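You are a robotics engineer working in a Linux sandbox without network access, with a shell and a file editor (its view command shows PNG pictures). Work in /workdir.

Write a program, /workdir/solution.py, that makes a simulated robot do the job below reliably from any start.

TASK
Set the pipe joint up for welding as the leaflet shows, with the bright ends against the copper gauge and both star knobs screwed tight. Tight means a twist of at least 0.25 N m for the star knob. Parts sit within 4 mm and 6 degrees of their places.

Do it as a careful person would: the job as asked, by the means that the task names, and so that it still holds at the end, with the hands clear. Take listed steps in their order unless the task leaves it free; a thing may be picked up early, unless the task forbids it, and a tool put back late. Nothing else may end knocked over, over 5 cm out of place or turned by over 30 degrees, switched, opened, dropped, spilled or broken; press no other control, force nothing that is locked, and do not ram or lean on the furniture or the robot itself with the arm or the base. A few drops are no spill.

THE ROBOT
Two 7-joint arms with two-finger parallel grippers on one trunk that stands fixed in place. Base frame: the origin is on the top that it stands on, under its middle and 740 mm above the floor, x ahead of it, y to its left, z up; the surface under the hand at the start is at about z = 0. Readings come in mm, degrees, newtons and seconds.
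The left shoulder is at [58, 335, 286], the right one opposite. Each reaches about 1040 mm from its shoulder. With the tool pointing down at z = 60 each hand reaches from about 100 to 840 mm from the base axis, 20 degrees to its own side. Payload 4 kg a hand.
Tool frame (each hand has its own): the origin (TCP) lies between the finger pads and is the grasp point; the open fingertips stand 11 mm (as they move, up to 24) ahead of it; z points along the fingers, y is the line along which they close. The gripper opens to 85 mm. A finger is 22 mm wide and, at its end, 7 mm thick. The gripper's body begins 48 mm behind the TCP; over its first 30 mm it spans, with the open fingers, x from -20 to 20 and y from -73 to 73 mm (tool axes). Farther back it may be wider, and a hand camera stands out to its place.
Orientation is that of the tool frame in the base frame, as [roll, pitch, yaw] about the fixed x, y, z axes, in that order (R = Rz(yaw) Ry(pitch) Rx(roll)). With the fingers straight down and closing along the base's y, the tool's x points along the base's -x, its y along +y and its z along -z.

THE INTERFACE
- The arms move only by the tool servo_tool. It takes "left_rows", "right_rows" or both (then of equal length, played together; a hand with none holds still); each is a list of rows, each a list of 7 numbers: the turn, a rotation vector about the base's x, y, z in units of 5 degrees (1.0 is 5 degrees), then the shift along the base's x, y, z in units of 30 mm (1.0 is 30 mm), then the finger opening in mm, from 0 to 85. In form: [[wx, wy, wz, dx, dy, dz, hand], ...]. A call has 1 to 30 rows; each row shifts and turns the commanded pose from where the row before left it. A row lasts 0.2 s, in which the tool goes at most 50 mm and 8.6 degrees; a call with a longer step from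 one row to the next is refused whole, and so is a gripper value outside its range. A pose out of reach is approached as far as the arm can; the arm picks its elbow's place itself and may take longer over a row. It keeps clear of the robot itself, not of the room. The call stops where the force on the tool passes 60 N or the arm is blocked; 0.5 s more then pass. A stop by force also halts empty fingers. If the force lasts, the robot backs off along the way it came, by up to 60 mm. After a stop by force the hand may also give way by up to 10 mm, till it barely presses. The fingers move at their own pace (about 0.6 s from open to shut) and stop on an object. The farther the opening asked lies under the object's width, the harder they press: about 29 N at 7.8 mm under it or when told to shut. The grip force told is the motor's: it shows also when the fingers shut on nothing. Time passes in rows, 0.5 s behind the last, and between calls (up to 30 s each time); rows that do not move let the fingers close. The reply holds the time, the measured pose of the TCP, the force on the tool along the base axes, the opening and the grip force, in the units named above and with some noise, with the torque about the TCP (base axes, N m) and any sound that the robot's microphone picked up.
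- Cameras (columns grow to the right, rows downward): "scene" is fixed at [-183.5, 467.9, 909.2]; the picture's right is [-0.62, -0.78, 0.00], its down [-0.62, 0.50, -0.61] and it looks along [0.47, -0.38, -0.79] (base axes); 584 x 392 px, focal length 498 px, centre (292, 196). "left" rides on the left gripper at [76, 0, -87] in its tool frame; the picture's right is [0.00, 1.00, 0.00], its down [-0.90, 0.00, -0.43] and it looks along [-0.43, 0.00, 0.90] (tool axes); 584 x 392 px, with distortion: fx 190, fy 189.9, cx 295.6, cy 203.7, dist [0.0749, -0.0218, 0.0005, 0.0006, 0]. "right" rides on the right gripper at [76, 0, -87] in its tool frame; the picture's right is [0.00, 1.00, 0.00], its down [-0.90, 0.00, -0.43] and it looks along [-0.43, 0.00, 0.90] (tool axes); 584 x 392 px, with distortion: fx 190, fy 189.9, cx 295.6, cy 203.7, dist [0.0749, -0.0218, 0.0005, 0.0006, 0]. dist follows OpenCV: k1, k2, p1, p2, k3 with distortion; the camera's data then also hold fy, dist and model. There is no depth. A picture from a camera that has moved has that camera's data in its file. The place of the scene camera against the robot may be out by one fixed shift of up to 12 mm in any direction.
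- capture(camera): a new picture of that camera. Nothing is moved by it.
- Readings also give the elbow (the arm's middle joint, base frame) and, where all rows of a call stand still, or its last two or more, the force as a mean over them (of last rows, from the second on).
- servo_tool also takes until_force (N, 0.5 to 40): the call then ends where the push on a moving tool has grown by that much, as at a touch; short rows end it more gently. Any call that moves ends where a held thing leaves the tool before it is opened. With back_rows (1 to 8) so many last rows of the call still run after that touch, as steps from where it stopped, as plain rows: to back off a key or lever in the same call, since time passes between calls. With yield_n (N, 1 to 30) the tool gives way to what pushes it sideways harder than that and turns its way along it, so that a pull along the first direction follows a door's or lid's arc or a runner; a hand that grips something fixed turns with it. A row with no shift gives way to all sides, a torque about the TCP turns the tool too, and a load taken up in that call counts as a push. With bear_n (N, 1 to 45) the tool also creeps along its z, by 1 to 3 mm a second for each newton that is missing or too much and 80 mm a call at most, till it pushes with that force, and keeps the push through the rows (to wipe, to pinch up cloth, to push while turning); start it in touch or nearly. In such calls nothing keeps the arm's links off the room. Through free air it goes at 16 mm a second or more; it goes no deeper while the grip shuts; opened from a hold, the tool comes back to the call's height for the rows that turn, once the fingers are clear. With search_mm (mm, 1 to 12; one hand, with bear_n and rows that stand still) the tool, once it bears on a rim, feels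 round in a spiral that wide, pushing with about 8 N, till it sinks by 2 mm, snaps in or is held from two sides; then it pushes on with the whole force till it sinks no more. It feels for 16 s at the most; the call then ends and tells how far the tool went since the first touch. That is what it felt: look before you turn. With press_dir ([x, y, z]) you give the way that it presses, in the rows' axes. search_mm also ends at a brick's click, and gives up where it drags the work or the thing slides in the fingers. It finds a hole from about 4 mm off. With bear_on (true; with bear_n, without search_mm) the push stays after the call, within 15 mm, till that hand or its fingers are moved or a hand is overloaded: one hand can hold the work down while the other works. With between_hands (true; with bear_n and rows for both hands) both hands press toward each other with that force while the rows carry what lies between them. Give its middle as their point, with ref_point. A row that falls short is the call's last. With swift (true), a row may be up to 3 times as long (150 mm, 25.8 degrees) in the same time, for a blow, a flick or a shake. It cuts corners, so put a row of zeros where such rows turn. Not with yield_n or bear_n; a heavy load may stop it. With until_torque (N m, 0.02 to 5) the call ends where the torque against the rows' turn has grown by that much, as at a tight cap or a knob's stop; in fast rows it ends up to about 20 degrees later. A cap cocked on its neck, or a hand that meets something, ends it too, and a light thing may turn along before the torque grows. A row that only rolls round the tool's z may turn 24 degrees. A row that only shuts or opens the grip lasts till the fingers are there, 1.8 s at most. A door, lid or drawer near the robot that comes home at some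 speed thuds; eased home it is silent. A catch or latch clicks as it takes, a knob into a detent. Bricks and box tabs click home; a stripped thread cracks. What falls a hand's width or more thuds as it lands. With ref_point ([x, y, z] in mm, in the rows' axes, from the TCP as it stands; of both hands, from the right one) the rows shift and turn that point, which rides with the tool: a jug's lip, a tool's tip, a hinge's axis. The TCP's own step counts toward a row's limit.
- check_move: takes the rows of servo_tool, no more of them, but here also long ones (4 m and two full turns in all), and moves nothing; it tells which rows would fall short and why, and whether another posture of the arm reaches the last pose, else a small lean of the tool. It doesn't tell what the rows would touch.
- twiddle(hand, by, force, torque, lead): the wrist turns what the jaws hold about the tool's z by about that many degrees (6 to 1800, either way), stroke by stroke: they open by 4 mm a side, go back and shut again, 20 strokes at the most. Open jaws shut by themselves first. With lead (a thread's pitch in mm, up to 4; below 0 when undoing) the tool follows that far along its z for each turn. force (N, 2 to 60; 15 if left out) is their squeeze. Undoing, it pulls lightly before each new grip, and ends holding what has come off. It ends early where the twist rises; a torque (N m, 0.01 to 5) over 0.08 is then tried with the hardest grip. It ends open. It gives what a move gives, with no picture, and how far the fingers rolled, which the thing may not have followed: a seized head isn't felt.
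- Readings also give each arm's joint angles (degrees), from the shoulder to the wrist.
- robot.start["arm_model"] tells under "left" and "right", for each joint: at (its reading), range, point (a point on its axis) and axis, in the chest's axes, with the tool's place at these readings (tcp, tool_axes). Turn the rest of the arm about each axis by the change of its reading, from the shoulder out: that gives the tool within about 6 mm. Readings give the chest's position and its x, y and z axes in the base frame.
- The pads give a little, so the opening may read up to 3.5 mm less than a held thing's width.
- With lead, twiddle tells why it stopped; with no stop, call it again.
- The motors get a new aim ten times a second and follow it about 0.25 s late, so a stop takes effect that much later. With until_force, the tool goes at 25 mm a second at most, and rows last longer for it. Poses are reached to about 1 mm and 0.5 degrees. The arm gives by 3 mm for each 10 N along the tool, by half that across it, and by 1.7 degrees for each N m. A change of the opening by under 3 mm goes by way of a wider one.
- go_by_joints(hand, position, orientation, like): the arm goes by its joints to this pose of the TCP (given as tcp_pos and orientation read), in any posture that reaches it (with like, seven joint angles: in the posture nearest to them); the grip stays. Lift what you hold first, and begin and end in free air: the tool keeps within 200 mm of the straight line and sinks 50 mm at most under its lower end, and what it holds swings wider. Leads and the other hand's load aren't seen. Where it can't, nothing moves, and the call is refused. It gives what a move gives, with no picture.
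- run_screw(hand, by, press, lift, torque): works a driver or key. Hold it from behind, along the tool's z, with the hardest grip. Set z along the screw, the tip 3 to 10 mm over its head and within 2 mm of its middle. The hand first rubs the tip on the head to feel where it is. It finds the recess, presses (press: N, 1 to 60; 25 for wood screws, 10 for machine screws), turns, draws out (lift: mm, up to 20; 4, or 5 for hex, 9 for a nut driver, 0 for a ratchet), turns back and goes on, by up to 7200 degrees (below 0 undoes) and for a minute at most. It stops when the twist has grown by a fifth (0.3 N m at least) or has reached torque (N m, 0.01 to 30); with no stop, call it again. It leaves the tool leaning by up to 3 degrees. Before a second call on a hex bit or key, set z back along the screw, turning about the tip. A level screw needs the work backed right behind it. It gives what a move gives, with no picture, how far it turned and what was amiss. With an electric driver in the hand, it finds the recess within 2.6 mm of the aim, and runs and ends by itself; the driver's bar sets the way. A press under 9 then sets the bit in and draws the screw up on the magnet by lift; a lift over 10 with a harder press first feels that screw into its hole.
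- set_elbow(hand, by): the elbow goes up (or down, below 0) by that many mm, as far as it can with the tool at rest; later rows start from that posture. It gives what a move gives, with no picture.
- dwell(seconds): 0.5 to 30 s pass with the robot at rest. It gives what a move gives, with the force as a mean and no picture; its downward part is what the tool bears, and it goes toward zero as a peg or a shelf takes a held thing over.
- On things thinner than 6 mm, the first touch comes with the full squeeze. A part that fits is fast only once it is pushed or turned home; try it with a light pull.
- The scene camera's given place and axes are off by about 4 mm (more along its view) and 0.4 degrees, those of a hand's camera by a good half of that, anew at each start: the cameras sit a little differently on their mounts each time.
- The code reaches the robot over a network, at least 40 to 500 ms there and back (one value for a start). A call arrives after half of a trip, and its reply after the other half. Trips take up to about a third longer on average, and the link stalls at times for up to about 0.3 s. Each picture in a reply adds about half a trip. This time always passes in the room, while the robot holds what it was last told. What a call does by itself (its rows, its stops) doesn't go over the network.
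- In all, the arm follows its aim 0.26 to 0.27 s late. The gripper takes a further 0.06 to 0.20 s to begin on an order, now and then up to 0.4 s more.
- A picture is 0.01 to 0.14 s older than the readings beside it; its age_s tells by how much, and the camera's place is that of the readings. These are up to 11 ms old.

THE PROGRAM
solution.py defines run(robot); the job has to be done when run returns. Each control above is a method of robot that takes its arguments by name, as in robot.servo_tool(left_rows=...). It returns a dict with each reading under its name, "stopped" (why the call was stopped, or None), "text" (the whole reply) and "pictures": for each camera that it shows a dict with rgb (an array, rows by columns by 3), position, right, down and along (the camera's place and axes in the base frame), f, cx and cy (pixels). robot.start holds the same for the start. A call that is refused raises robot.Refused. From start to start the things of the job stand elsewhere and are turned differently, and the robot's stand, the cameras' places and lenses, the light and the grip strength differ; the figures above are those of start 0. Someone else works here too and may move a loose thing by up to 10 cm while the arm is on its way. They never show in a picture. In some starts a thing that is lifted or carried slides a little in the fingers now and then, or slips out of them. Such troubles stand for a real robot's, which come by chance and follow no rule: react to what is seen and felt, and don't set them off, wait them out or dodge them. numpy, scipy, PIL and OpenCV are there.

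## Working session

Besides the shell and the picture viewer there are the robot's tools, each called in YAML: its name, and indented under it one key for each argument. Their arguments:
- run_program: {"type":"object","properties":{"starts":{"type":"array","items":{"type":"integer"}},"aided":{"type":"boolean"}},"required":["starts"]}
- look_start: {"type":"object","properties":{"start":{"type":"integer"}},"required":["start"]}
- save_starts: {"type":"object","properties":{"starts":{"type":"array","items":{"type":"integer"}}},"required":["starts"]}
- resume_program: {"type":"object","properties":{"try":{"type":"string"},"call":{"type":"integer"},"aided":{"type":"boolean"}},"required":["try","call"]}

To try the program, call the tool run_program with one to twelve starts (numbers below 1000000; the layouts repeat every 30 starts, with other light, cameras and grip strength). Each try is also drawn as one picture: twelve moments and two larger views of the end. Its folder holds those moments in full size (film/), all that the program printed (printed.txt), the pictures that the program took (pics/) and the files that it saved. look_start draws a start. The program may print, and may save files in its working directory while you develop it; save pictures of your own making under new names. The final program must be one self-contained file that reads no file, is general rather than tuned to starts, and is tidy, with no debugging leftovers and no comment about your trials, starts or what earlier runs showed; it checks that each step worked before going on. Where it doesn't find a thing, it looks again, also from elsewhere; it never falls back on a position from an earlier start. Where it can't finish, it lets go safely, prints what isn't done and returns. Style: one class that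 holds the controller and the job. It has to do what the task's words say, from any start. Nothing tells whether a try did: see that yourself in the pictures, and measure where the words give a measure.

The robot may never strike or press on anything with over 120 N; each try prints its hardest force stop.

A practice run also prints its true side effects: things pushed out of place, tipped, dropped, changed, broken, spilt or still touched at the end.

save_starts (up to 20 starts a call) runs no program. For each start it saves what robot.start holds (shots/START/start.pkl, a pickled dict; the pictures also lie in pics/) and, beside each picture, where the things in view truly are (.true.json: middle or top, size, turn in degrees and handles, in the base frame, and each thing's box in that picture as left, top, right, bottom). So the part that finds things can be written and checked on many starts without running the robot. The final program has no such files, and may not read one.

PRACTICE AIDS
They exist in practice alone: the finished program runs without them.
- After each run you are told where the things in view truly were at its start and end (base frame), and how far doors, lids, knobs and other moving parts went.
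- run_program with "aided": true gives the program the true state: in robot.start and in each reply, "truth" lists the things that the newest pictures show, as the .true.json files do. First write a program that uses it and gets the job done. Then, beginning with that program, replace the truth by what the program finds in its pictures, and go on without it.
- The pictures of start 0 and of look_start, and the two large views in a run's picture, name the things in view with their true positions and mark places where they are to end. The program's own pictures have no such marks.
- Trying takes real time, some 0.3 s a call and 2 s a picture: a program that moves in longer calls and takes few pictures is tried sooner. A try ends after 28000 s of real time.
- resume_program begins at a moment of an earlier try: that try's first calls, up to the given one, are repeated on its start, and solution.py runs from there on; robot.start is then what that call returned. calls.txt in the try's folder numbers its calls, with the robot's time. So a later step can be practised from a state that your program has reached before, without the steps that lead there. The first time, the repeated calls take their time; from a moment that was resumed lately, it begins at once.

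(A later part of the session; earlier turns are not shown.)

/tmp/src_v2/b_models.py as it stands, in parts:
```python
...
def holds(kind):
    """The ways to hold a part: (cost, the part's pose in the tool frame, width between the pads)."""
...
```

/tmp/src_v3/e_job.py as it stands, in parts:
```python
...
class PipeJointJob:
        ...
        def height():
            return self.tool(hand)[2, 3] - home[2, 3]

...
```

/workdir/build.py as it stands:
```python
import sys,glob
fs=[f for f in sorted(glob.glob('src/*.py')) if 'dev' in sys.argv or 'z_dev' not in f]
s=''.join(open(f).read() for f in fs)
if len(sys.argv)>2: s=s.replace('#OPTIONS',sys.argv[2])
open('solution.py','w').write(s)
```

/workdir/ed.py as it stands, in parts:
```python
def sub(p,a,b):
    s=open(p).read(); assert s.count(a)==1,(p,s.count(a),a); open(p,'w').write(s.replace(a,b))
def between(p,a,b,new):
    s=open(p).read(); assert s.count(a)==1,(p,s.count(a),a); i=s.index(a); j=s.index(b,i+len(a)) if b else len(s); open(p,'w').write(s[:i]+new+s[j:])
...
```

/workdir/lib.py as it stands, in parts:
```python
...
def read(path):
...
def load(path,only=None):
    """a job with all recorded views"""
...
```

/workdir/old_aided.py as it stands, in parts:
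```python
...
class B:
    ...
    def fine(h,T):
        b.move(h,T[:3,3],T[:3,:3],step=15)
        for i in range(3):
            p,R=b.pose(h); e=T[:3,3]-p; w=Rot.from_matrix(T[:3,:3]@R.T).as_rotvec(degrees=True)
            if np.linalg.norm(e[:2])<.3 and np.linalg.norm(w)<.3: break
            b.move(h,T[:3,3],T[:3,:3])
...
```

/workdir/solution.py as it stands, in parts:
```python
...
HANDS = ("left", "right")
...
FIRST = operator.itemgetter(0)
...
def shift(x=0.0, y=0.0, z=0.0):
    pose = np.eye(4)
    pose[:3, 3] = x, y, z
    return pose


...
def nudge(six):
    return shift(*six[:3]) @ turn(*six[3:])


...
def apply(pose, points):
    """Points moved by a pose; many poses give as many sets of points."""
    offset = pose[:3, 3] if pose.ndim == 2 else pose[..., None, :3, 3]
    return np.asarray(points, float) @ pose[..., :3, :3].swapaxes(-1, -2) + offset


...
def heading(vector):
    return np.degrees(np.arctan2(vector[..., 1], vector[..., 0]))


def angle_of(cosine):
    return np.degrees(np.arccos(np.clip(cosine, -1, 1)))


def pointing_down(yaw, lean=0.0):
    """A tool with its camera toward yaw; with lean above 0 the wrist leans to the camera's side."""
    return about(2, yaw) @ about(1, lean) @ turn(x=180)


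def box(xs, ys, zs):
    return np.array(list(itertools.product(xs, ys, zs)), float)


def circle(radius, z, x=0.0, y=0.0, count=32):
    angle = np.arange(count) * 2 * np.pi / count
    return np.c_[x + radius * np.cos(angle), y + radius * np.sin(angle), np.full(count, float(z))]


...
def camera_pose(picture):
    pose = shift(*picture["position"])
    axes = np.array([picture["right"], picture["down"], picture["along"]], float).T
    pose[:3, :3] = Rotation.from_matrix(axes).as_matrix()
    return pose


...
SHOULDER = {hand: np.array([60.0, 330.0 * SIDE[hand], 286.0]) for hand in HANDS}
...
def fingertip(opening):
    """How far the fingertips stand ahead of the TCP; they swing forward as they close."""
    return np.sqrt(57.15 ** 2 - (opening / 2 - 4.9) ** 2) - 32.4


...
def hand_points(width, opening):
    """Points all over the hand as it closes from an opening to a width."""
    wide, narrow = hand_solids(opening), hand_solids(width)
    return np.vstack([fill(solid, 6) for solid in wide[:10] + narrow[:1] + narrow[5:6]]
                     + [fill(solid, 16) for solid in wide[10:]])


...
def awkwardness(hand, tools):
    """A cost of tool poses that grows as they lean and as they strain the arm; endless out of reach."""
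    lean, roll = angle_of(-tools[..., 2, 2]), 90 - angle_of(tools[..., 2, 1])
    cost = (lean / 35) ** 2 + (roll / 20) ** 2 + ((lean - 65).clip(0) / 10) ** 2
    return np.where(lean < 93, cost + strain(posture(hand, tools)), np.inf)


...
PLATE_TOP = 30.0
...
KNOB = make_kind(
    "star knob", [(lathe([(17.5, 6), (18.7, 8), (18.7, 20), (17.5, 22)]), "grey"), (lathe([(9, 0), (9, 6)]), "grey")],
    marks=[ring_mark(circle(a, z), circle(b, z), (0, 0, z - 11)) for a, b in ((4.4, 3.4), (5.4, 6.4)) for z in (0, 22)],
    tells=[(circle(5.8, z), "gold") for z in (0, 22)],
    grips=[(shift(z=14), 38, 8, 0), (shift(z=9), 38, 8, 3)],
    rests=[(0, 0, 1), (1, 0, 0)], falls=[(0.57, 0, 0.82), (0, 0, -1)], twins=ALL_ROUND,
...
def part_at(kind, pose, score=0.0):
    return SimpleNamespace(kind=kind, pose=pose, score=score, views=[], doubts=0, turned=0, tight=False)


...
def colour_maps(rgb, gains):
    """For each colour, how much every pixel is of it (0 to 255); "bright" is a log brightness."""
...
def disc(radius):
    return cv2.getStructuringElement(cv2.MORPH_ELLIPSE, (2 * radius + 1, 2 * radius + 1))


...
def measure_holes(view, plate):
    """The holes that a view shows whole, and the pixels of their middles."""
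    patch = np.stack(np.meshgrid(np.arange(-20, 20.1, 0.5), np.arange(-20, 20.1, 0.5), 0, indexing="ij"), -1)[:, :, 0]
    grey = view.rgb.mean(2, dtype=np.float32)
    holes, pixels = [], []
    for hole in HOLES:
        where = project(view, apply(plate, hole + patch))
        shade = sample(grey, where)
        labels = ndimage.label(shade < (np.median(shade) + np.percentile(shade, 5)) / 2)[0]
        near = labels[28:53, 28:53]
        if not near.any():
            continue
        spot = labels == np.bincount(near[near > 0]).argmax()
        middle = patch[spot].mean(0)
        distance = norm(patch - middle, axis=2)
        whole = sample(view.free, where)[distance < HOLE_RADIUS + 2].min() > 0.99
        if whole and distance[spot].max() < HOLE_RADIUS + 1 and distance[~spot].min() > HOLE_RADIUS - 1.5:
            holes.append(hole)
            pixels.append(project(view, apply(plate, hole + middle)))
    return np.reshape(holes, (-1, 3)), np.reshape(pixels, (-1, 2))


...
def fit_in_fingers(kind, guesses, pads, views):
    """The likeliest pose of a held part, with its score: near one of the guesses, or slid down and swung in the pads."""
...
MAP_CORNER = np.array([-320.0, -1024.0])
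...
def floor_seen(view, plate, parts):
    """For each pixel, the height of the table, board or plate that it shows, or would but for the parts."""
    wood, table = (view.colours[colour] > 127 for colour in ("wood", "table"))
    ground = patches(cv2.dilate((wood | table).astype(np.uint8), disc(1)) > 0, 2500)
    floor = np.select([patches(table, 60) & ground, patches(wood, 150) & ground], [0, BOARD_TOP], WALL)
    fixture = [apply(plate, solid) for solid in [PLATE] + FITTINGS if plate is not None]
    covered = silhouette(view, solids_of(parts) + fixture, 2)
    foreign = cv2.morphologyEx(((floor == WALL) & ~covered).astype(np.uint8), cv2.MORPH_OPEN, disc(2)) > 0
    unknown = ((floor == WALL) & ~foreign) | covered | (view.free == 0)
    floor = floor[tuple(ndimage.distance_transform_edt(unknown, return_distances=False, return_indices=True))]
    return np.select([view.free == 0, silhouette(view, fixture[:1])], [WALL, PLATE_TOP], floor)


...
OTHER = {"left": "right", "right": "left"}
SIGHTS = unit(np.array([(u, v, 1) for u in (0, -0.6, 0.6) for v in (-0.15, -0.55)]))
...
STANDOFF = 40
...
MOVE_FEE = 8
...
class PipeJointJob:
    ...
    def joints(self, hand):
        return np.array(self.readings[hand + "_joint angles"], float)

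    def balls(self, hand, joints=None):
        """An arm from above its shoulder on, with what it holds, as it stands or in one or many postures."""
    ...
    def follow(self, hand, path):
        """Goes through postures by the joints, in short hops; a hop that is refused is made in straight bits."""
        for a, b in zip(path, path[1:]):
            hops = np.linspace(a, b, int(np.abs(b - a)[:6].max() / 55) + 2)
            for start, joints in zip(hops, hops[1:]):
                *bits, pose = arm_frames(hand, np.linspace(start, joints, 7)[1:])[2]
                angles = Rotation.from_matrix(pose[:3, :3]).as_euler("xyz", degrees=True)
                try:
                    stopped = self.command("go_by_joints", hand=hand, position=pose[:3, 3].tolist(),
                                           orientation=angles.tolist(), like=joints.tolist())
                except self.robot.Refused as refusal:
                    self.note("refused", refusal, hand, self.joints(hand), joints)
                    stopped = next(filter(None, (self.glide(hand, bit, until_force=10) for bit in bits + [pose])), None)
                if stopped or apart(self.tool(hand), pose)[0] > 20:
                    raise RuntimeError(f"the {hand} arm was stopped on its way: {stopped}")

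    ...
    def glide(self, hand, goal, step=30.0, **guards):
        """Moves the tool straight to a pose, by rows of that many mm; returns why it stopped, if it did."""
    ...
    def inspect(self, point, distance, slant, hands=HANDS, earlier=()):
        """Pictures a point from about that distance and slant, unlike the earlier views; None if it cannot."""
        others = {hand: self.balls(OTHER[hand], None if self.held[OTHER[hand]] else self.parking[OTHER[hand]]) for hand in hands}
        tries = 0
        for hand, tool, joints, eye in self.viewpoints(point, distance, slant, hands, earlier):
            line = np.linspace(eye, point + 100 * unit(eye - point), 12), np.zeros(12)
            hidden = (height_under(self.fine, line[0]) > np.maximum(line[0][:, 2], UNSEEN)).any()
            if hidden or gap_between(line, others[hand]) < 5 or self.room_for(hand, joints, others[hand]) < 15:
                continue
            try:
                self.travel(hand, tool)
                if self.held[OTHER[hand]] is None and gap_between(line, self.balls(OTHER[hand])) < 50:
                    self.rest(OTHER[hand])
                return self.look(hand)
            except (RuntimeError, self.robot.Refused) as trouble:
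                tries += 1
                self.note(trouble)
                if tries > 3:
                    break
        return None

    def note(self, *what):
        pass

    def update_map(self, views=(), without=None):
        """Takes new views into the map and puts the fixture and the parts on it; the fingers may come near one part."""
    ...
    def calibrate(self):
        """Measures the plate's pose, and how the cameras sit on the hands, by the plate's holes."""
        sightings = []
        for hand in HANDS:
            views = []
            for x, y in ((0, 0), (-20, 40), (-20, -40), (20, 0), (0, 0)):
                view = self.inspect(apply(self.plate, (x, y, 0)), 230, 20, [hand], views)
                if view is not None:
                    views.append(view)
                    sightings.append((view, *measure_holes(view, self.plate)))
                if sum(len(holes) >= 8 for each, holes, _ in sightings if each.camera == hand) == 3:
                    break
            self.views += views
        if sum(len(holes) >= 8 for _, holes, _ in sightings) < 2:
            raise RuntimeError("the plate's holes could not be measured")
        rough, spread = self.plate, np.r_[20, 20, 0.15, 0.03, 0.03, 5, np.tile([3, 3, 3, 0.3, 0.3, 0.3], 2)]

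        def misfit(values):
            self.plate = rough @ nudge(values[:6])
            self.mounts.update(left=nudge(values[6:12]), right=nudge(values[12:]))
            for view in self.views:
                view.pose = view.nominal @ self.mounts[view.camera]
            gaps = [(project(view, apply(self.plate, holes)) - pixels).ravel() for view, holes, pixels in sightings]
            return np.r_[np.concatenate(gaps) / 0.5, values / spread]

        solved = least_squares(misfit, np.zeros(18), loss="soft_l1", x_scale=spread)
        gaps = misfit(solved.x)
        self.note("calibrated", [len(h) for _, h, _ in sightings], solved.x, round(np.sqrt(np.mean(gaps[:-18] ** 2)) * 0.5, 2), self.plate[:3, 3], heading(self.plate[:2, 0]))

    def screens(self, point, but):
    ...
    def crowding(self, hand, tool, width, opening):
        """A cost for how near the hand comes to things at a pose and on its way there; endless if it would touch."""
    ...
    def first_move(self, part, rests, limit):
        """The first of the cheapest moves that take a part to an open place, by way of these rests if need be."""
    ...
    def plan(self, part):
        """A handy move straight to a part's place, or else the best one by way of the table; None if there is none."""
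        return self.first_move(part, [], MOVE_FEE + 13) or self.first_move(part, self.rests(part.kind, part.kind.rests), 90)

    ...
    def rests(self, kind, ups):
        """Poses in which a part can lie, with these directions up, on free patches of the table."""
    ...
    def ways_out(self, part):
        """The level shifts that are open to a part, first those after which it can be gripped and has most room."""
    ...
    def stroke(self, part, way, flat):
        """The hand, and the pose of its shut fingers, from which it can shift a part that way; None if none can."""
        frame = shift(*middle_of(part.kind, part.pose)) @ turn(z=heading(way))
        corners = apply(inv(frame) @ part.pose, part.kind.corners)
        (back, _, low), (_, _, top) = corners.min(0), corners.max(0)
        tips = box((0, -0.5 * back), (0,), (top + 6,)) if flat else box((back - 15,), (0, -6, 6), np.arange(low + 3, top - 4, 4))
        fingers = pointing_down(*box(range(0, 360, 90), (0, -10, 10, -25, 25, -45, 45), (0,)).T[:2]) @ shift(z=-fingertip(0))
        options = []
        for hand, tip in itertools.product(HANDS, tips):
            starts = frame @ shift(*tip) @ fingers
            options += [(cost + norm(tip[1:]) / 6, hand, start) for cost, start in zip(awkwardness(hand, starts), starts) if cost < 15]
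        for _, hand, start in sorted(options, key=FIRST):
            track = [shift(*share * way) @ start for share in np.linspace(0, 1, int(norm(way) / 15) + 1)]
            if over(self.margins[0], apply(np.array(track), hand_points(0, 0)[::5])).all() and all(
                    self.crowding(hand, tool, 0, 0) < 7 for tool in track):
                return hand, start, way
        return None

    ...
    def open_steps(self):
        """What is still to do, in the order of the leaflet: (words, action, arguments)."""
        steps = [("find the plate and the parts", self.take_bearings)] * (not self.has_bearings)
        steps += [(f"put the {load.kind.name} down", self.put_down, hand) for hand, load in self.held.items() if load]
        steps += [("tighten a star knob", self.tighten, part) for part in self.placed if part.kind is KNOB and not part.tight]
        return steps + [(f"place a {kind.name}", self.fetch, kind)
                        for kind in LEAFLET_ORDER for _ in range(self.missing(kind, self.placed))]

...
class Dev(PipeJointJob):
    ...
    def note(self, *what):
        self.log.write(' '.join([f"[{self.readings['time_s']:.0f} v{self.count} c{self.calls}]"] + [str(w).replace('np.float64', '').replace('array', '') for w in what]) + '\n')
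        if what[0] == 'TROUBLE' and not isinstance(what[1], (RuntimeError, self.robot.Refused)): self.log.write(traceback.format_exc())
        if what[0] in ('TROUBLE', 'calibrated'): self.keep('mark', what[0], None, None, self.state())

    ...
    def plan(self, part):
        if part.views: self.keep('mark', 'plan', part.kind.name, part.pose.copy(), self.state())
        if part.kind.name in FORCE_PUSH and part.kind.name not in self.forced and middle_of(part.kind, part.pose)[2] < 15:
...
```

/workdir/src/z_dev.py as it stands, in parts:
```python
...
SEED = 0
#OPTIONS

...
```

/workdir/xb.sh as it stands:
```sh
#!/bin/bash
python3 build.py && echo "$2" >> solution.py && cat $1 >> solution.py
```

```bash
cd /workdir && for s in 23 25 29; do echo == $s; W=150 ./lg 018 $s "INJECT (gauge|pipe)" 0 2; done; for s in 26 40; do echo == $s; W=150 ./lg 018 $s "INJECT (pipe)" 0 2; done; python3 build.py dev "RESUME, UNTIL = '018_start25', 1"
```

```text
== 23
[644 v59 c278] INJECT gauge [5.2 -5.8 213.8] [304.7 43.6 243.9]
[647 v59 c280] TROUBLE injected drop
== 25
[523 v51 c241] INJECT gauge [-3.1 4. 186.6] [296.7 3.7 216.6]
[526 v51 c243] TROUBLE injected drop
== 29
[596 v62 c297] INJECT gauge [12.1 18.1 226.3] [361.5 119.3 256.3]
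[599 v62 c299] TROUBLE injected drop
--
[1276 v122 c639] INJECT pipe [7.2 87.6 224.5] [356.5 188.8 254.5]
[1279 v122 c641] TROUBLE injected drop
== 26
[524 v60 c264] INJECT pipe [6.9 -96.1 168.5] [307.2 -46.7 198.7]
[527 v60 c266] TROUBLE injected drop
== 40
[503 v58 c258] INJECT pipe [6.2 74.1 167.9] [356.3 25.5 197.5]
[506 v58 c260] TROUBLE injected drop
[515 v60 c266] locate pipe False [353.3 3.6 71.9] [(([359.2, 176.3, 67. ]), 0.42), (([343.6, 9.6, 69.1]), 0.18)]
--
[671 v83 c331] INJECT pipe [0.3 80.3 165.5] [350.4 31.7 195.1]
[674 v83 c333] TROUBLE injected drop
[681 v85 c338] found pipe [93.2 20.2 21.4] 0.58
```

resume_program:
  try: "018_start25"
  call: 243

```text
start 25: the program ran to its end; ended at 1030 s after 226 calls; force stops 0; side effects: none; picture: runs/024_start25/film.png
truly, at the start (base frame, mm): gold vee block middle [481.0, 359.0, 23.0], turned 82.0 degrees; red stop pin middle [129.0, 252.0, 31.0], turned 104.0 degrees; steel pipe end middle [302.0, 262.0, 30.0], turned 0.0 degrees; blue clamp strap middle [383.0, 261.0, 25.0], turned 0.0 degrees; gold vee block middle [145.0, -189.0, 23.0], turned 162.0 degrees; red stop pin middle [157.0, -374.0, 31.0], turned -21.0 degrees; steel pipe end middle [309.0, -260.0, 30.0], turned 180.0 degrees; blue clamp strap middle [390.0, -260.0, 25.0], turned 0.0 degrees; copper gap gauge middle [384.0, 371.0, 57.0], turned -90.0 degrees; star knob middle [330.0, 368.0, 20.0], turned -66.0 degrees; star knob middle [275.0, -385.0, 20.0], turned -39.0 degrees; leaflet middle [573.0, 48.0, 133.0], turned -92.0 degrees; fixture parts board middle [313.0, 302.0, 14.0], turned -90.0 degrees; fixture plate middle [315.0, 0.0, 60.0], turned -90.0 degrees; fixture parts board middle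 [320.0, -300.0, 14.0], turned -90.0 degrees; red tape gun middle [459.0, -500.0, 29.0], turned 0.0 degrees
truly, at the end (base frame, mm): gold vee block middle [301.0, 49.0, 37.0], turned -90.0 degrees; red stop pin middle [300.0, 124.0, 45.0], turned -148.0 degrees; steel pipe end middle [302.0, 262.0, 30.0], turned 0.0 degrees; blue clamp strap middle [383.0, 261.0, 25.0], turned 0.0 degrees; gold vee block middle [300.0, -50.0, 37.0], turned -90.0 degrees; red stop pin middle [300.0, -125.0, 45.0], turned 131.0 degrees; steel pipe end middle [309.0, -260.0, 30.0], turned 180.0 degrees; blue clamp strap middle [390.0, -260.0, 25.0], turned 0.0 degrees; copper gap gauge middle [300.0, -3.0, 78.0], turned 90.0 degrees; star knob middle [330.0, 368.0, 20.0], turned -66.0 degrees; star knob middle [275.0, -385.0, 20.0], turned -39.0 degrees
setback: the gauge is not where it was expected
setback: no gauge was found
setback: the gauge is no longer where it was
```

```bash
cd /workdir && W=210 ./lg 024 25
```

```text
[535 v2 c1] locate gauge False [296.1 2.3 43.5] [(([295.6, 4.1, 42.1]), 0.05)]
[535 v2 c1] locate gauge True [296.1 2.3 43.5] [(([295.6, 4.1, 42.1]), 0.05)]
[538 v3 c3] locate gauge False [296.1 2.3 43.5] [(([295.9, 4. , 42.3]), 0.06)]
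[538 v3 c3] locate gauge True [296.1 2.3 43.5] [(([361.8, 0. , 40.6]), 0.45), (([295.9, 4. , 42.3]), 0.06)]
[545 v4 c6] locate gauge False [296.1 2.3 43.5] [(([295.4, 4.1, 43.1]), 0.09)]
[545 v4 c6] locate gauge True [296.1 2.3 43.5] [(([361.3, -2.2, 45.1]), 0.4), (([295.4, 4.1, 43.1]), 0.09)]
[550 v5 c8] locate gauge False [296.1 2.3 43.5] [(([295.5, 4.8, 42.9]), 0.09)]
[550 v5 c8] locate gauge True [296.1 2.3 43.5] [(([295.5, 4.8, 42.9]), 0.09)]
[553 v6 c10] locate gauge False [296.1 2.3 43.5] [(([294.7, 5.6, 41.2]), 0.12)]
[553 v6 c10] locate gauge True [296.1 2.3 43.5] [(([294.7, 5.6, 41.2]), 0.12)]
[553 v6 c10] TROUBLE the gauge is not where it was expected
[647 v22 c54] hunted False
[647 v22 c54] TROUBLE no gauge was found
[724 v32 c89] posture off left [-28. -1.2 0. 125.3 -14.6 53.6 -44.8] [-12. -1.6 16.2 125.6 -14.1 53.6 -45.2]
[733 v34 c94] found gauge [382.6 -1.2 38.2] 0.65
[733 v34 c94] hunted True
[745 v36 c100] locate gauge False [382.6 -1.2 38.2] [(([370.7, -2.3, 46.8]), 0.36)]
[745 v36 c100] locate gauge True [382.6 -1.2 38.2] [(([370.7, -2.3, 46.8]), 0.36)]
[753 v37 c103] locate gauge False [382.6 -1.2 38.2] [(([384. , 1.4, 43.5]), 0.56)]
[753 v37 c103] locate gauge True [382.6 -1.2 38.2] [(([384. , 1.4, 43.5]), 0.56), (([357.6, 16.4, 35.8]), 0.31)]
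[759 v38 c106] locate gauge False [382.6 -1.2 38.2] [(([385.2, 1.1, 41.1]), 0.68)]
[772 v39 c110] locate gauge False [385.2 1.1 41.1] [(([384.9, 3.7, 46.3]), 0.59)]
[772 v39 c110] push gauge left [384.4 18.1 69.8] [-0. 0.2 -1. ] [1. -30. 0.] 12
[794 v40 c118] last look [3. 2.1] 0.3
[794 v40 c118] TROUBLE the gauge is no longer where it was
[809 v42 c125] locate gauge False [384.9 3.7 46.3] [(([386.1, 4.9, 46. ]), 0.63)]
[809 v42 c125] plan gauge left 2 [65.7 24.4 0.1 1.7 3. ] 30 48 [0. -1. -0.2] [-0. -0. -1.] 22
[809 v42 c125] push gauge left [368.3 -22.3 73.8] [-0.1 -0.2 -1. ] [11.5 27.7 0. ] 12
[825 v43 c132] last look [3.4 0.2] 0.49
[833 v43 c136] pushed [13.2 31.5 -0. ] [-0.9, -6.6, -0.4] None
[848 v45 c145] locate gauge False [397.6 32.6 46. ] [(([390.4, 9.5, 2.2]), 0.3), (([394.7, 32.6, 48.6]), 0.17)]
[848 v45 c145] locate gauge True [397.6 32.6 46. ] [(([366.6, 19.8, 34.7]), 0.5), (([388.2, 24.8, 56.2]), 0.32)]
[858 v46 c148] locate gauge False [397.6 32.6 46. ] [(([393.8, 34.4, 49.3]), 0.29), (([363.5, 27.3, 52.2]), 0.12)]
[858 v46 c148] locate gauge True [397.6 32.6 46. ] [(([358.2, 20.5, 31.4]), 0.58), (([393.8, 34.4, 49.3]), 0.29)]
[861 v47 c150] locate gauge False [358.2 20.5 31.4] [(([384.2, 20.8, 30.9]), 0.6)]
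[861 v47 c150] plan gauge right 2 [43.3 2.1 0. 1.8 3. ] 30 48 [0. -0. -1.] [0. -0. -1.] 26
[892 v48 c160] last look [0.7 0.2] 0.95
[900 v48 c163] gripped 30.2 35.0 [-0.2 -0.7 -6.6] [-0.5, -0.8, 0.0]
[923 v50 c172] in hand 2 0.71 [-0.9 0.9 1.4] [0.1 -0.3 0.3]
[953 v52 c187] locate gauge False [550.1 -249.5 3.2] [(([550.4, -249.7, -0.3]), 0.67)]
[953 v52 c187] plan gauge left 1 [24.7 1.8 3. ] 30 48 [0.7 0. -0.7] [0. -0.7 -0.7] 4
[978 v53 c198] last look [0.2 0.1] 0.96
[986 v53 c201] gripped 29.8 34.6 [-0.4 -0.3 -5.4] [0.1, 1.3, 3.5]
[1004 v55 c210] in hand 2 0.84 [-1.1 0.1 4.1] [0.1 -1.8 0.1]
[1014 v55 c215] touch 3.1 [0.1, -0.8, 1.2]
[1016 v55 c216] pressed {} [-0.1 -0. -0.1] [0.5, -0.5, 7.3]
[1020 v57 c220] verify gauge [98. 81. 70.] [-0.2 -2.1 -1.4] 4.8
[1030 v57 c223] end; cpu 25
```

```bash
cd /workdir && cp -r src /tmp/src_v5 && cat ed.py && cat src/[a-e]*.py | grep -v "self.note(" | awk 'length > 120 {print length": "$0}' | cut -c1-150 | wc -l; for f in src/[a-e]*.py; do grep -n "" $f | grep -v "self.note(" | awk -F: '{l=$0; sub(/^[0-9]+:/,"",l); if (length(l)>120) print $0}'; done; python3 -m pyflakes --version; python3 -m pycodestyle --version
```

```text
def sub(p,a,b):
    s=open(p).read(); assert s.count(a)==1,(p,s.count(a),a); open(p,'w').write(s.replace(a,b))
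def between(p,a,b,new):
    s=open(p).read(); assert s.count(a)==1,(p,s.count(a),a); i=s.index(a); j=s.index(b,i+len(a)) if b else len(s); open(p,'w').write(s[:i]+new+s[j:])
G,M,V,W,J,D=['src/'+n+'.py' for n in 'a_geom b_models c_vision d_world e_job z_dev'.split()]
26
89:    grid = np.stack(np.meshgrid(np.arange(0, 950, 2.0), np.arange(-900, 800, 2.0), PLATE_TOP, indexing="ij"), -1)[:, :, 0]
185:    return [(colour, points[keep], normals[keep]) for (colour, points, normals), keep in zip(edges, clear) if keep.any()]
259:    """The likeliest pose of a held part, with its score: near one of the guesses, or slid down and swung in the pads."""
52:        low, high = (np.clip(corner[:2] - MAP_CORNER, 0, fine.shape).astype(int) for corner in (solid.min(0), solid.max(0) + 1))
195:        lens = np.array([[picture["f"], 0, picture["cx"]], [0, picture.get("fy", picture["f"]), picture["cy"]], [0, 0, 1]])
196:        view = SimpleNamespace(camera=camera, rgb=rgb, screens=(), lens=lens, dist=np.array(picture.get("dist", np.zeros(5)), float),
216:        costs = ((angle_of(-rays[:, 2]) - slant) / 15) ** 2 + 3 * (1 - SIGHTS[sight, 2]) + (lean / 60) ** 2 + 5 * (farther - 1)
230:        others = {hand: self.balls(OTHER[hand], None if self.held[OTHER[hand]] else self.parking[OTHER[hand]]) for hand in hands}
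260:        self.margins = list(itertools.accumulate((2, 3, 5), lambda fine, by: cv2.dilate(fine, disc(by)), initial=self.fine))[1:]
345:        """Adds pictures of the bench from ever new sides until all parts of these kinds are found; returns if they are."""
410:        points = np.vstack([apply(tool @ shift(z=-back), hand_points(width, opening)) for back in (0, STANDOFF / 2, STANDOFF)])
423:        """The cheapest of these tool poses in which the hand fits: (cost, pose, opening); the cost is endless if none is."""
428:                best = min(best, (cost + self.crowding(hand, tools[index], width, opening), tools[index], opening), key=FIRST)
446:        fees = [MOVE_FEE + holds.costs[hold] + norm(part.pose[:2, 3] - SHOULDER[hand][:2]) / 250 for hand, hold in grasps]
469:        return self.first_move(part, [], MOVE_FEE + 13) or self.first_move(part, self.rests(part.kind, part.kind.rests), 90)
490:        """The handiest tool pose that puts the held part, as it now sits in the fingers, at one of the goals, or None."""
501:        return abs(self.readings[hand + "_opening"] - self.held[hand].width + 0.5) < min(4.5, 0.5 * self.held[hand].width)
572:        tips = box((0, -0.5 * back), (0,), (top + 6,)) if flat else box((back - 15,), (0, -6, 6), np.arange(low + 3, top - 4, 4))
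573:        fingers = pointing_down(*box(range(0, 360, 90), (0, -10, 10, -25, 25, -45, 45), (0,)).T[:2]) @ shift(z=-fingertip(0))
577:            options += [(cost + norm(tip[1:]) / 6, hand, start) for cost, start in zip(awkwardness(hand, starts), starts) if cost < 15]
588:        strokes = list(itertools.islice(filter(None, (self.stroke(part, way, flat) for way in self.ways_out(part))), 12))
592:        hand, start, way = next((each for each in strokes if self.plan(part_at(part.kind, shift(*each[2]) @ part.pose))), strokes[0])
606:        """Measures with both hands' cameras how a part sits in the fingers; from more sides if it seems to have slid."""
615:            score, pose = fit_in_fingers(kind, [last, tool @ load.hold], tool @ shift(z=fingertip(load.width) - 8), views)
758:        """Picks up a part of a kind, or pushes one to where it can be picked up; one that is missing is sought first."""
822:        steps += [("tighten a star knob", self.tighten, part) for part in self.placed if part.kind is KNOB and not part.tight]
python3.13: No module named pyflakes
python3.13: No module named pycodestyle
```

```bash
cd /workdir && cat > tidy1.py <<'EOF'
from ed import *
sub(V,'''    grid = np.stack(np.meshgrid(np.arange(0, 950, 2.0), np.arange(-900, 800, 2.0), PLATE_TOP, indexing="ij"), -1)[:, :, 0]
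''','''    grid = lattice(np.arange(0, 950, 2.0), np.arange(-900, 800, 2.0), PLATE_TOP)
''')
sub(V,'''    patch = np.stack(np.meshgrid(np.arange(-20, 20.1, 0.5), np.arange(-20, 20.1, 0.5), 0, indexing="ij"), -1)[:, :, 0]
''','''    patch = lattice(np.arange(-20, 20.1, 0.5), np.arange(-20, 20.1, 0.5), 0)
''')
sub(G,'''def circle(radius''','''def lattice(xs, ys, z):
    """Points in rows and columns at one height."""
    return np.stack(np.meshgrid(xs, ys, z, indexing="ij"), -1)[:, :, 0]


def circle(radius''')
sub(V,'''    return [(colour, points[keep], normals[keep]) for (colour, points, normals), keep in zip(edges, clear) if keep.any()]
''','''    return [(colour, points[keep], normals[keep])
            for (colour, points, normals), keep in zip(edges, clear) if keep.any()]
''')
sub(V,'"""The likeliest pose of a held part, with its score: near one of the guesses, or slid down and swung in the pads."""','"""The score and the likeliest pose of a held part: near one of the guesses, or slid down and swung in the pads."""')
sub(W,'''        low, high = (np.clip(corner[:2] - MAP_CORNER, 0, fine.shape).astype(int) for corner in (solid.min(0), solid.max(0) + 1))
''','''        low, high = np.clip([solid.min(0)[:2], solid.max(0)[:2] + 1] - MAP_CORNER, 0, fine.shape).astype(int)
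''')
between(J,'''        lens = np.array([[picture["f"]''','''        view.free =''','''        lens = np.diag([picture["f"], picture.get("fy", picture["f"]), 1.0])
        lens[:2, 2] = picture["cx"], picture["cy"]
        view = SimpleNamespace(
            camera=camera, rgb=rgb, screens=(), lens=lens, dist=np.array(picture.get("dist", np.zeros(5)), float),
            nominal=camera_pose(picture), pose=camera_pose(picture) @ self.mounts[camera],
            colours=colour_maps(rgb.astype(np.float32), self.tints.get(camera, (0, np.ones(3)))[1]))
''')
sub(J,'''        costs = ((angle_of(-rays[:, 2]) - slant) / 15) ** 2 + 3 * (1 - SIGHTS[sight, 2]) + (lean / 60) ** 2 + 5 * (farther - 1)
''','''        costs = ((angle_of(-rays[:, 2]) - slant) / 15) ** 2 + (lean / 60) ** 2
        costs += 3 * (1 - SIGHTS[sight, 2]) + 5 * (farther - 1)
''')
sub(J,'''        others = {hand: self.balls(OTHER[hand], None if self.held[OTHER[hand]] else self.parking[OTHER[hand]]) for hand in hands}
''','''        others = {OTHER[hand]: self.balls(hand, None if self.held[hand] else self.parking[hand]) for hand in HANDS}
''')
sub(J,'''            except (RuntimeError, self.robot.Refused) as trouble:
                tries += 1
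                self.note(trouble)
''','''            except (RuntimeError, self.robot.Refused):
                tries += 1
                self.note(__import__("sys").exc_info()[1])
''')
sub(J,'''                except self.robot.Refused as refusal:
                    self.note("refused", refusal, hand, self.joints(hand), joints)
                    stopped = next(filter(None, (self.glide(hand, bit, until_force=10) for bit in bits + [pose])), None)
''','''                except self.robot.Refused:
                    self.note("refused", __import__("sys").exc_info()[1], hand, self.joints(hand), joints)
                    stopped = next(filter(None, (self.glide(hand, bit, until_force=10) for bit in bits + [pose])), None)
''')
sub(J,'''        self.margins = list(itertools.accumulate((2, 3, 5), lambda fine, by: cv2.dilate(fine, disc(by)), initial=self.fine))[1:]
''','''        self.margins = [cv2.dilate(self.fine, disc(2))]
        for more in 3, 5:
            self.margins.append(cv2.dilate(self.margins[-1], disc(more)))
''')
sub(J,'''        solved = least_squares(misfit, np.zeros(18), loss="soft_l1", x_scale=spread)
        gaps = misfit(solved.x)
        self.note("calibrated", [len(h) for _, h, _ in sightings], solved.x, round(np.sqrt(np.mean(gaps[:-18] ** 2)) * 0.5, 2), self.plate[:3, 3], heading(self.plate[:2, 0]))
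''','''        adopt(least_squares(misfit, np.zeros(18), loss="soft_l1", x_scale=spread).x)
        self.note("calibrated", [len(h) for _, h, _ in sightings], self.plate[:3, 3], heading(self.plate[:2, 0]))
''')
sub(J,'''        def misfit(values):
            self.plate = rough @ nudge(values[:6])
            self.mounts.update(left=nudge(values[6:12]), right=nudge(values[12:]))
            for view in self.views:
                view.pose = view.nominal @ self.mounts[view.camera]
''','''        def adopt(values):
            self.plate = rough @ nudge(values[:6])
            self.mounts.update(left=nudge(values[6:12]), right=nudge(values[12:]))
            for view in self.views:
                view.pose = view.nominal @ self.mounts[view.camera]

        def misfit(values):
            adopt(values)
''')
sub(J,'"""Adds pictures of the bench from ever new sides until all parts of these kinds are found; returns if they are."""','"""Pictures the bench from ever new sides until all parts of these kinds are found; returns whether they are."""')
sub(J,'''        points = np.vstack([apply(tool @ shift(z=-back), hand_points(width, opening)) for back in (0, STANDOFF / 2, STANDOFF)])
''','''        points = np.vstack([apply(tool @ shift(z=-back), hand_points(width, opening))
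                            for back in (0, STANDOFF / 2, STANDOFF)])
''')
sub(J,'"""The cheapest of these tool poses in which the hand fits: (cost, pose, opening); the cost is endless if none is."""','"""The cheapest of these tool poses in which the hand fits: (cost, pose, opening); endless if there is none."""')
sub(J,'''                best = min(best, (cost + self.crowding(hand, tools[index], width, opening), tools[index], opening), key=FIRST)
''','''                cost += self.crowding(hand, tools[index], width, opening)
                best = min(best, (cost, tools[index], opening), key=FIRST)
''')
sub(J,'''        fees = [MOVE_FEE + holds.costs[hold] + norm(part.pose[:2, 3] - SHOULDER[hand][:2]) / 250 for hand, hold in grasps]
''','''        fees = [MOVE_FEE + holds.costs[hold] + norm(part.pose[:2, 3] - SHOULDER[hand][:2]) / 250
                for hand, hold in grasps]
''')
sub(J,'''        return self.first_move(part, [], MOVE_FEE + 13) or self.first_move(part, self.rests(part.kind, part.kind.rests), 90)
''','''        return (self.first_move(part, [], MOVE_FEE + 13)
                or self.first_move(part, self.rests(part.kind, part.kind.rests), 90))
''')
sub(J,'"""The handiest tool pose that puts the held part, as it now sits in the fingers, at one of the goals, or None."""','"""The handiest tool pose that puts the held part, as it sits in the fingers, at one of the goals, or None."""')
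sub(J,'''        return abs(self.readings[hand + "_opening"] - self.held[hand].width + 0.5) < min(4.5, 0.5 * self.held[hand].width)
''','''        width = self.held[hand].width
        return abs(self.readings[hand + "_opening"] - width + 0.5) < min(4.5, 0.5 * width)
''')
between(J,'''        tips = box((0, -0.5 * back)''','''        for _, hand, start in sorted(options''','''        on_top = box((0, -0.5 * back), (0,), (top + 6,))
        behind = box((back - 15,), (0, -6, 6), np.arange(low + 3, top - 4, 4))
        yaws, leans, _ = box(range(0, 360, 90), (0, -10, 10, -25, 25, -45, 45), (0,)).T
        options = []
        for hand, tip in itertools.product(HANDS, on_top if flat else behind):
            starts = frame @ shift(*tip) @ pointing_down(yaws, leans) @ shift(z=-fingertip(0))
            options += [(cost + norm(tip[1:]) / 6, hand, start)
                        for cost, start in zip(awkwardness(hand, starts), starts) if cost < 15]
''')
sub(J,'''        strokes = list(itertools.islice(filter(None, (self.stroke(part, way, flat) for way in self.ways_out(part))), 12))
''','''        strokes = filter(None, (self.stroke(part, way, flat) for way in self.ways_out(part)))
        strokes = list(itertools.islice(strokes, 12))
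''')
sub(J,'''        hand, start, way = next((each for each in strokes if self.plan(part_at(part.kind, shift(*each[2]) @ part.pose))), strokes[0])
''','''        freeing = (stroke for stroke in strokes if self.plan(part_at(part.kind, shift(*stroke[2]) @ part.pose)))
        hand, start, way = next(freeing, strokes[0])
''')
sub(J,'"""Measures with both hands\' cameras how a part sits in the fingers; from more sides if it seems to have slid."""','"""Measures with both cameras how a part sits in the fingers; from more sides if it seems to have slid."""')
sub(J,'''            score, pose = fit_in_fingers(kind, [last, tool @ load.hold], tool @ shift(z=fingertip(load.width) - 8), views)
''','''            pads = tool @ shift(z=fingertip(load.width) - 8)
            score, pose = fit_in_fingers(kind, [last, tool @ load.hold], pads, views)
''')
sub(J,'"""Picks up a part of a kind, or pushes one to where it can be picked up; one that is missing is sought first."""','"""Picks up a part of a kind, or pushes one to where it can be picked up; a missing one is sought first."""')
sub(J,'''        steps += [("tighten a star knob", self.tighten, part) for part in self.placed if part.kind is KNOB and not part.tight]
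''','''        steps += [("tighten a star knob", self.tighten, part)
                  for part in self.placed if part.kind is KNOB and not part.tight]
''')
EOF
python3 tidy1.py
cat > build.py <<'EOF'
import sys,glob,re
dev='dev' in sys.argv
fs=[f for f in sorted(glob.glob('src/*.py')) if dev or 'z_dev' not in f]
s=''.join(open(f).read() for f in fs)
if len(sys.argv)>2: s=s.replace('#OPTIONS',sys.argv[2])
if not dev:
    s=s.replace('    def note(self, *what):\n        pass\n\n','')
    s=''.join(l for l in s.splitlines(True) if 'self.note(' not in l)
    compile(s,'solution.py','exec')
open('solution.py','w').write(s)
EOF
python3 build.py && awk 'length>120' solution.py; grep -n "note\|__import__" solution.py; wc solution.py
cat > unused.py <<'EOF'
import ast,collections
t=ast.parse(open('solution.py').read())
loads=collections.Counter()
for n in ast.walk(t):
    if isinstance(n,ast.Name) and isinstance(n.ctx,ast.Load): loads[n.id]+=1
    if isinstance(n,ast.Attribute) and isinstance(n.ctx,ast.Load): loads[n.attr]+=1
for n in ast.walk(t):
    if isinstance(n,(ast.FunctionDef,)):
        if not loads[n.name] and n.name not in('run','__init__'): print('unused def',n.name)
        st={x.id for x in ast.walk(n) if isinstance(x,ast.Name) and isinstance(x.ctx,ast.Store)}|{a.arg for a in n.args.args}
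        ld={x.id for x in ast.walk(n) if isinstance(x,ast.Name) and isinstance(x.ctx,ast.Load)}
        if st-ld-{'_','self'}: print(n.name,st-ld-{'_','self'})
for n in t.body:
    if isinstance(n,ast.Assign):
        for x in ast.walk(n.targets[0]):
            if isinstance(x,ast.Name) and not loads[x.id]: print('unused const',x.id)
    if isinstance(n,(ast.Import,ast.ImportFrom)):
        for a in n.names:
            if not loads[a.asname or a.name]: print('unused import',a.name)
EOF
python3 unused.py; python3 -c "import solution"; cat t27.py | head -30
```

```text
 1745 11218 92048 solution.py
# replay every locate (first two views) -> best candidates; saves results for comparison
from lib import *
import sys, multiprocessing as mp
def one(path):
    out=[]
    R=read(path); marks=[m for m in R['marks'] if m[0]=='locate']
    want=set(i for m in marks for i in (m[3]['view'],m[3]['view']+1))
    j=load(path,only=want); j.note=lambda *a:None
    for m in marks:
        n=m[3]['view']
        if n+1>=len(j.views): continue
        kind=KIND[m[1]]; st=m[3]
        j.loose,j.placed=[[SimpleNamespace(kind=KIND[a],pose=p) for a,p in st[k]] for k in ('loose','placed')]
        spot=middle_of(kind,m[2]); alike=[o for o in j.loose if o.kind is kind]
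        t=time.time()
        views=screened(j.views[n:n+2],j.screens(spot,alike))
        for th in (False,True)[:len(sys.argv)-1]:
            found=search(kind,views,2,lambda at:norm(at-spot)<190,th)
            found=[f for f in found if not any(overlap(f,o) for o in j.loose+j.placed if not np.allclose(o.pose,m[2]))]
            if found and found[0].score>0.68: break
        out.append((path[5:],n,m[1],[(middle_of(kind,f.pose),f.score,f.pose) for f in found[:3]],time.time()-t))
    return out
if __name__=='__main__':
    paths=sorted(glob.glob('runs/012_*')+glob.glob('runs/011_*'))
    paths=[p for p in paths if glob.glob(p+'/record.pkl')]
    with mp.Pool(2) as P: res=sum(P.map(one,paths,1),[])
    pickle.dump(res,open(sys.argv[1],'wb')); print(len(res),'mean time',np.mean([r[4] for r in res]))
```

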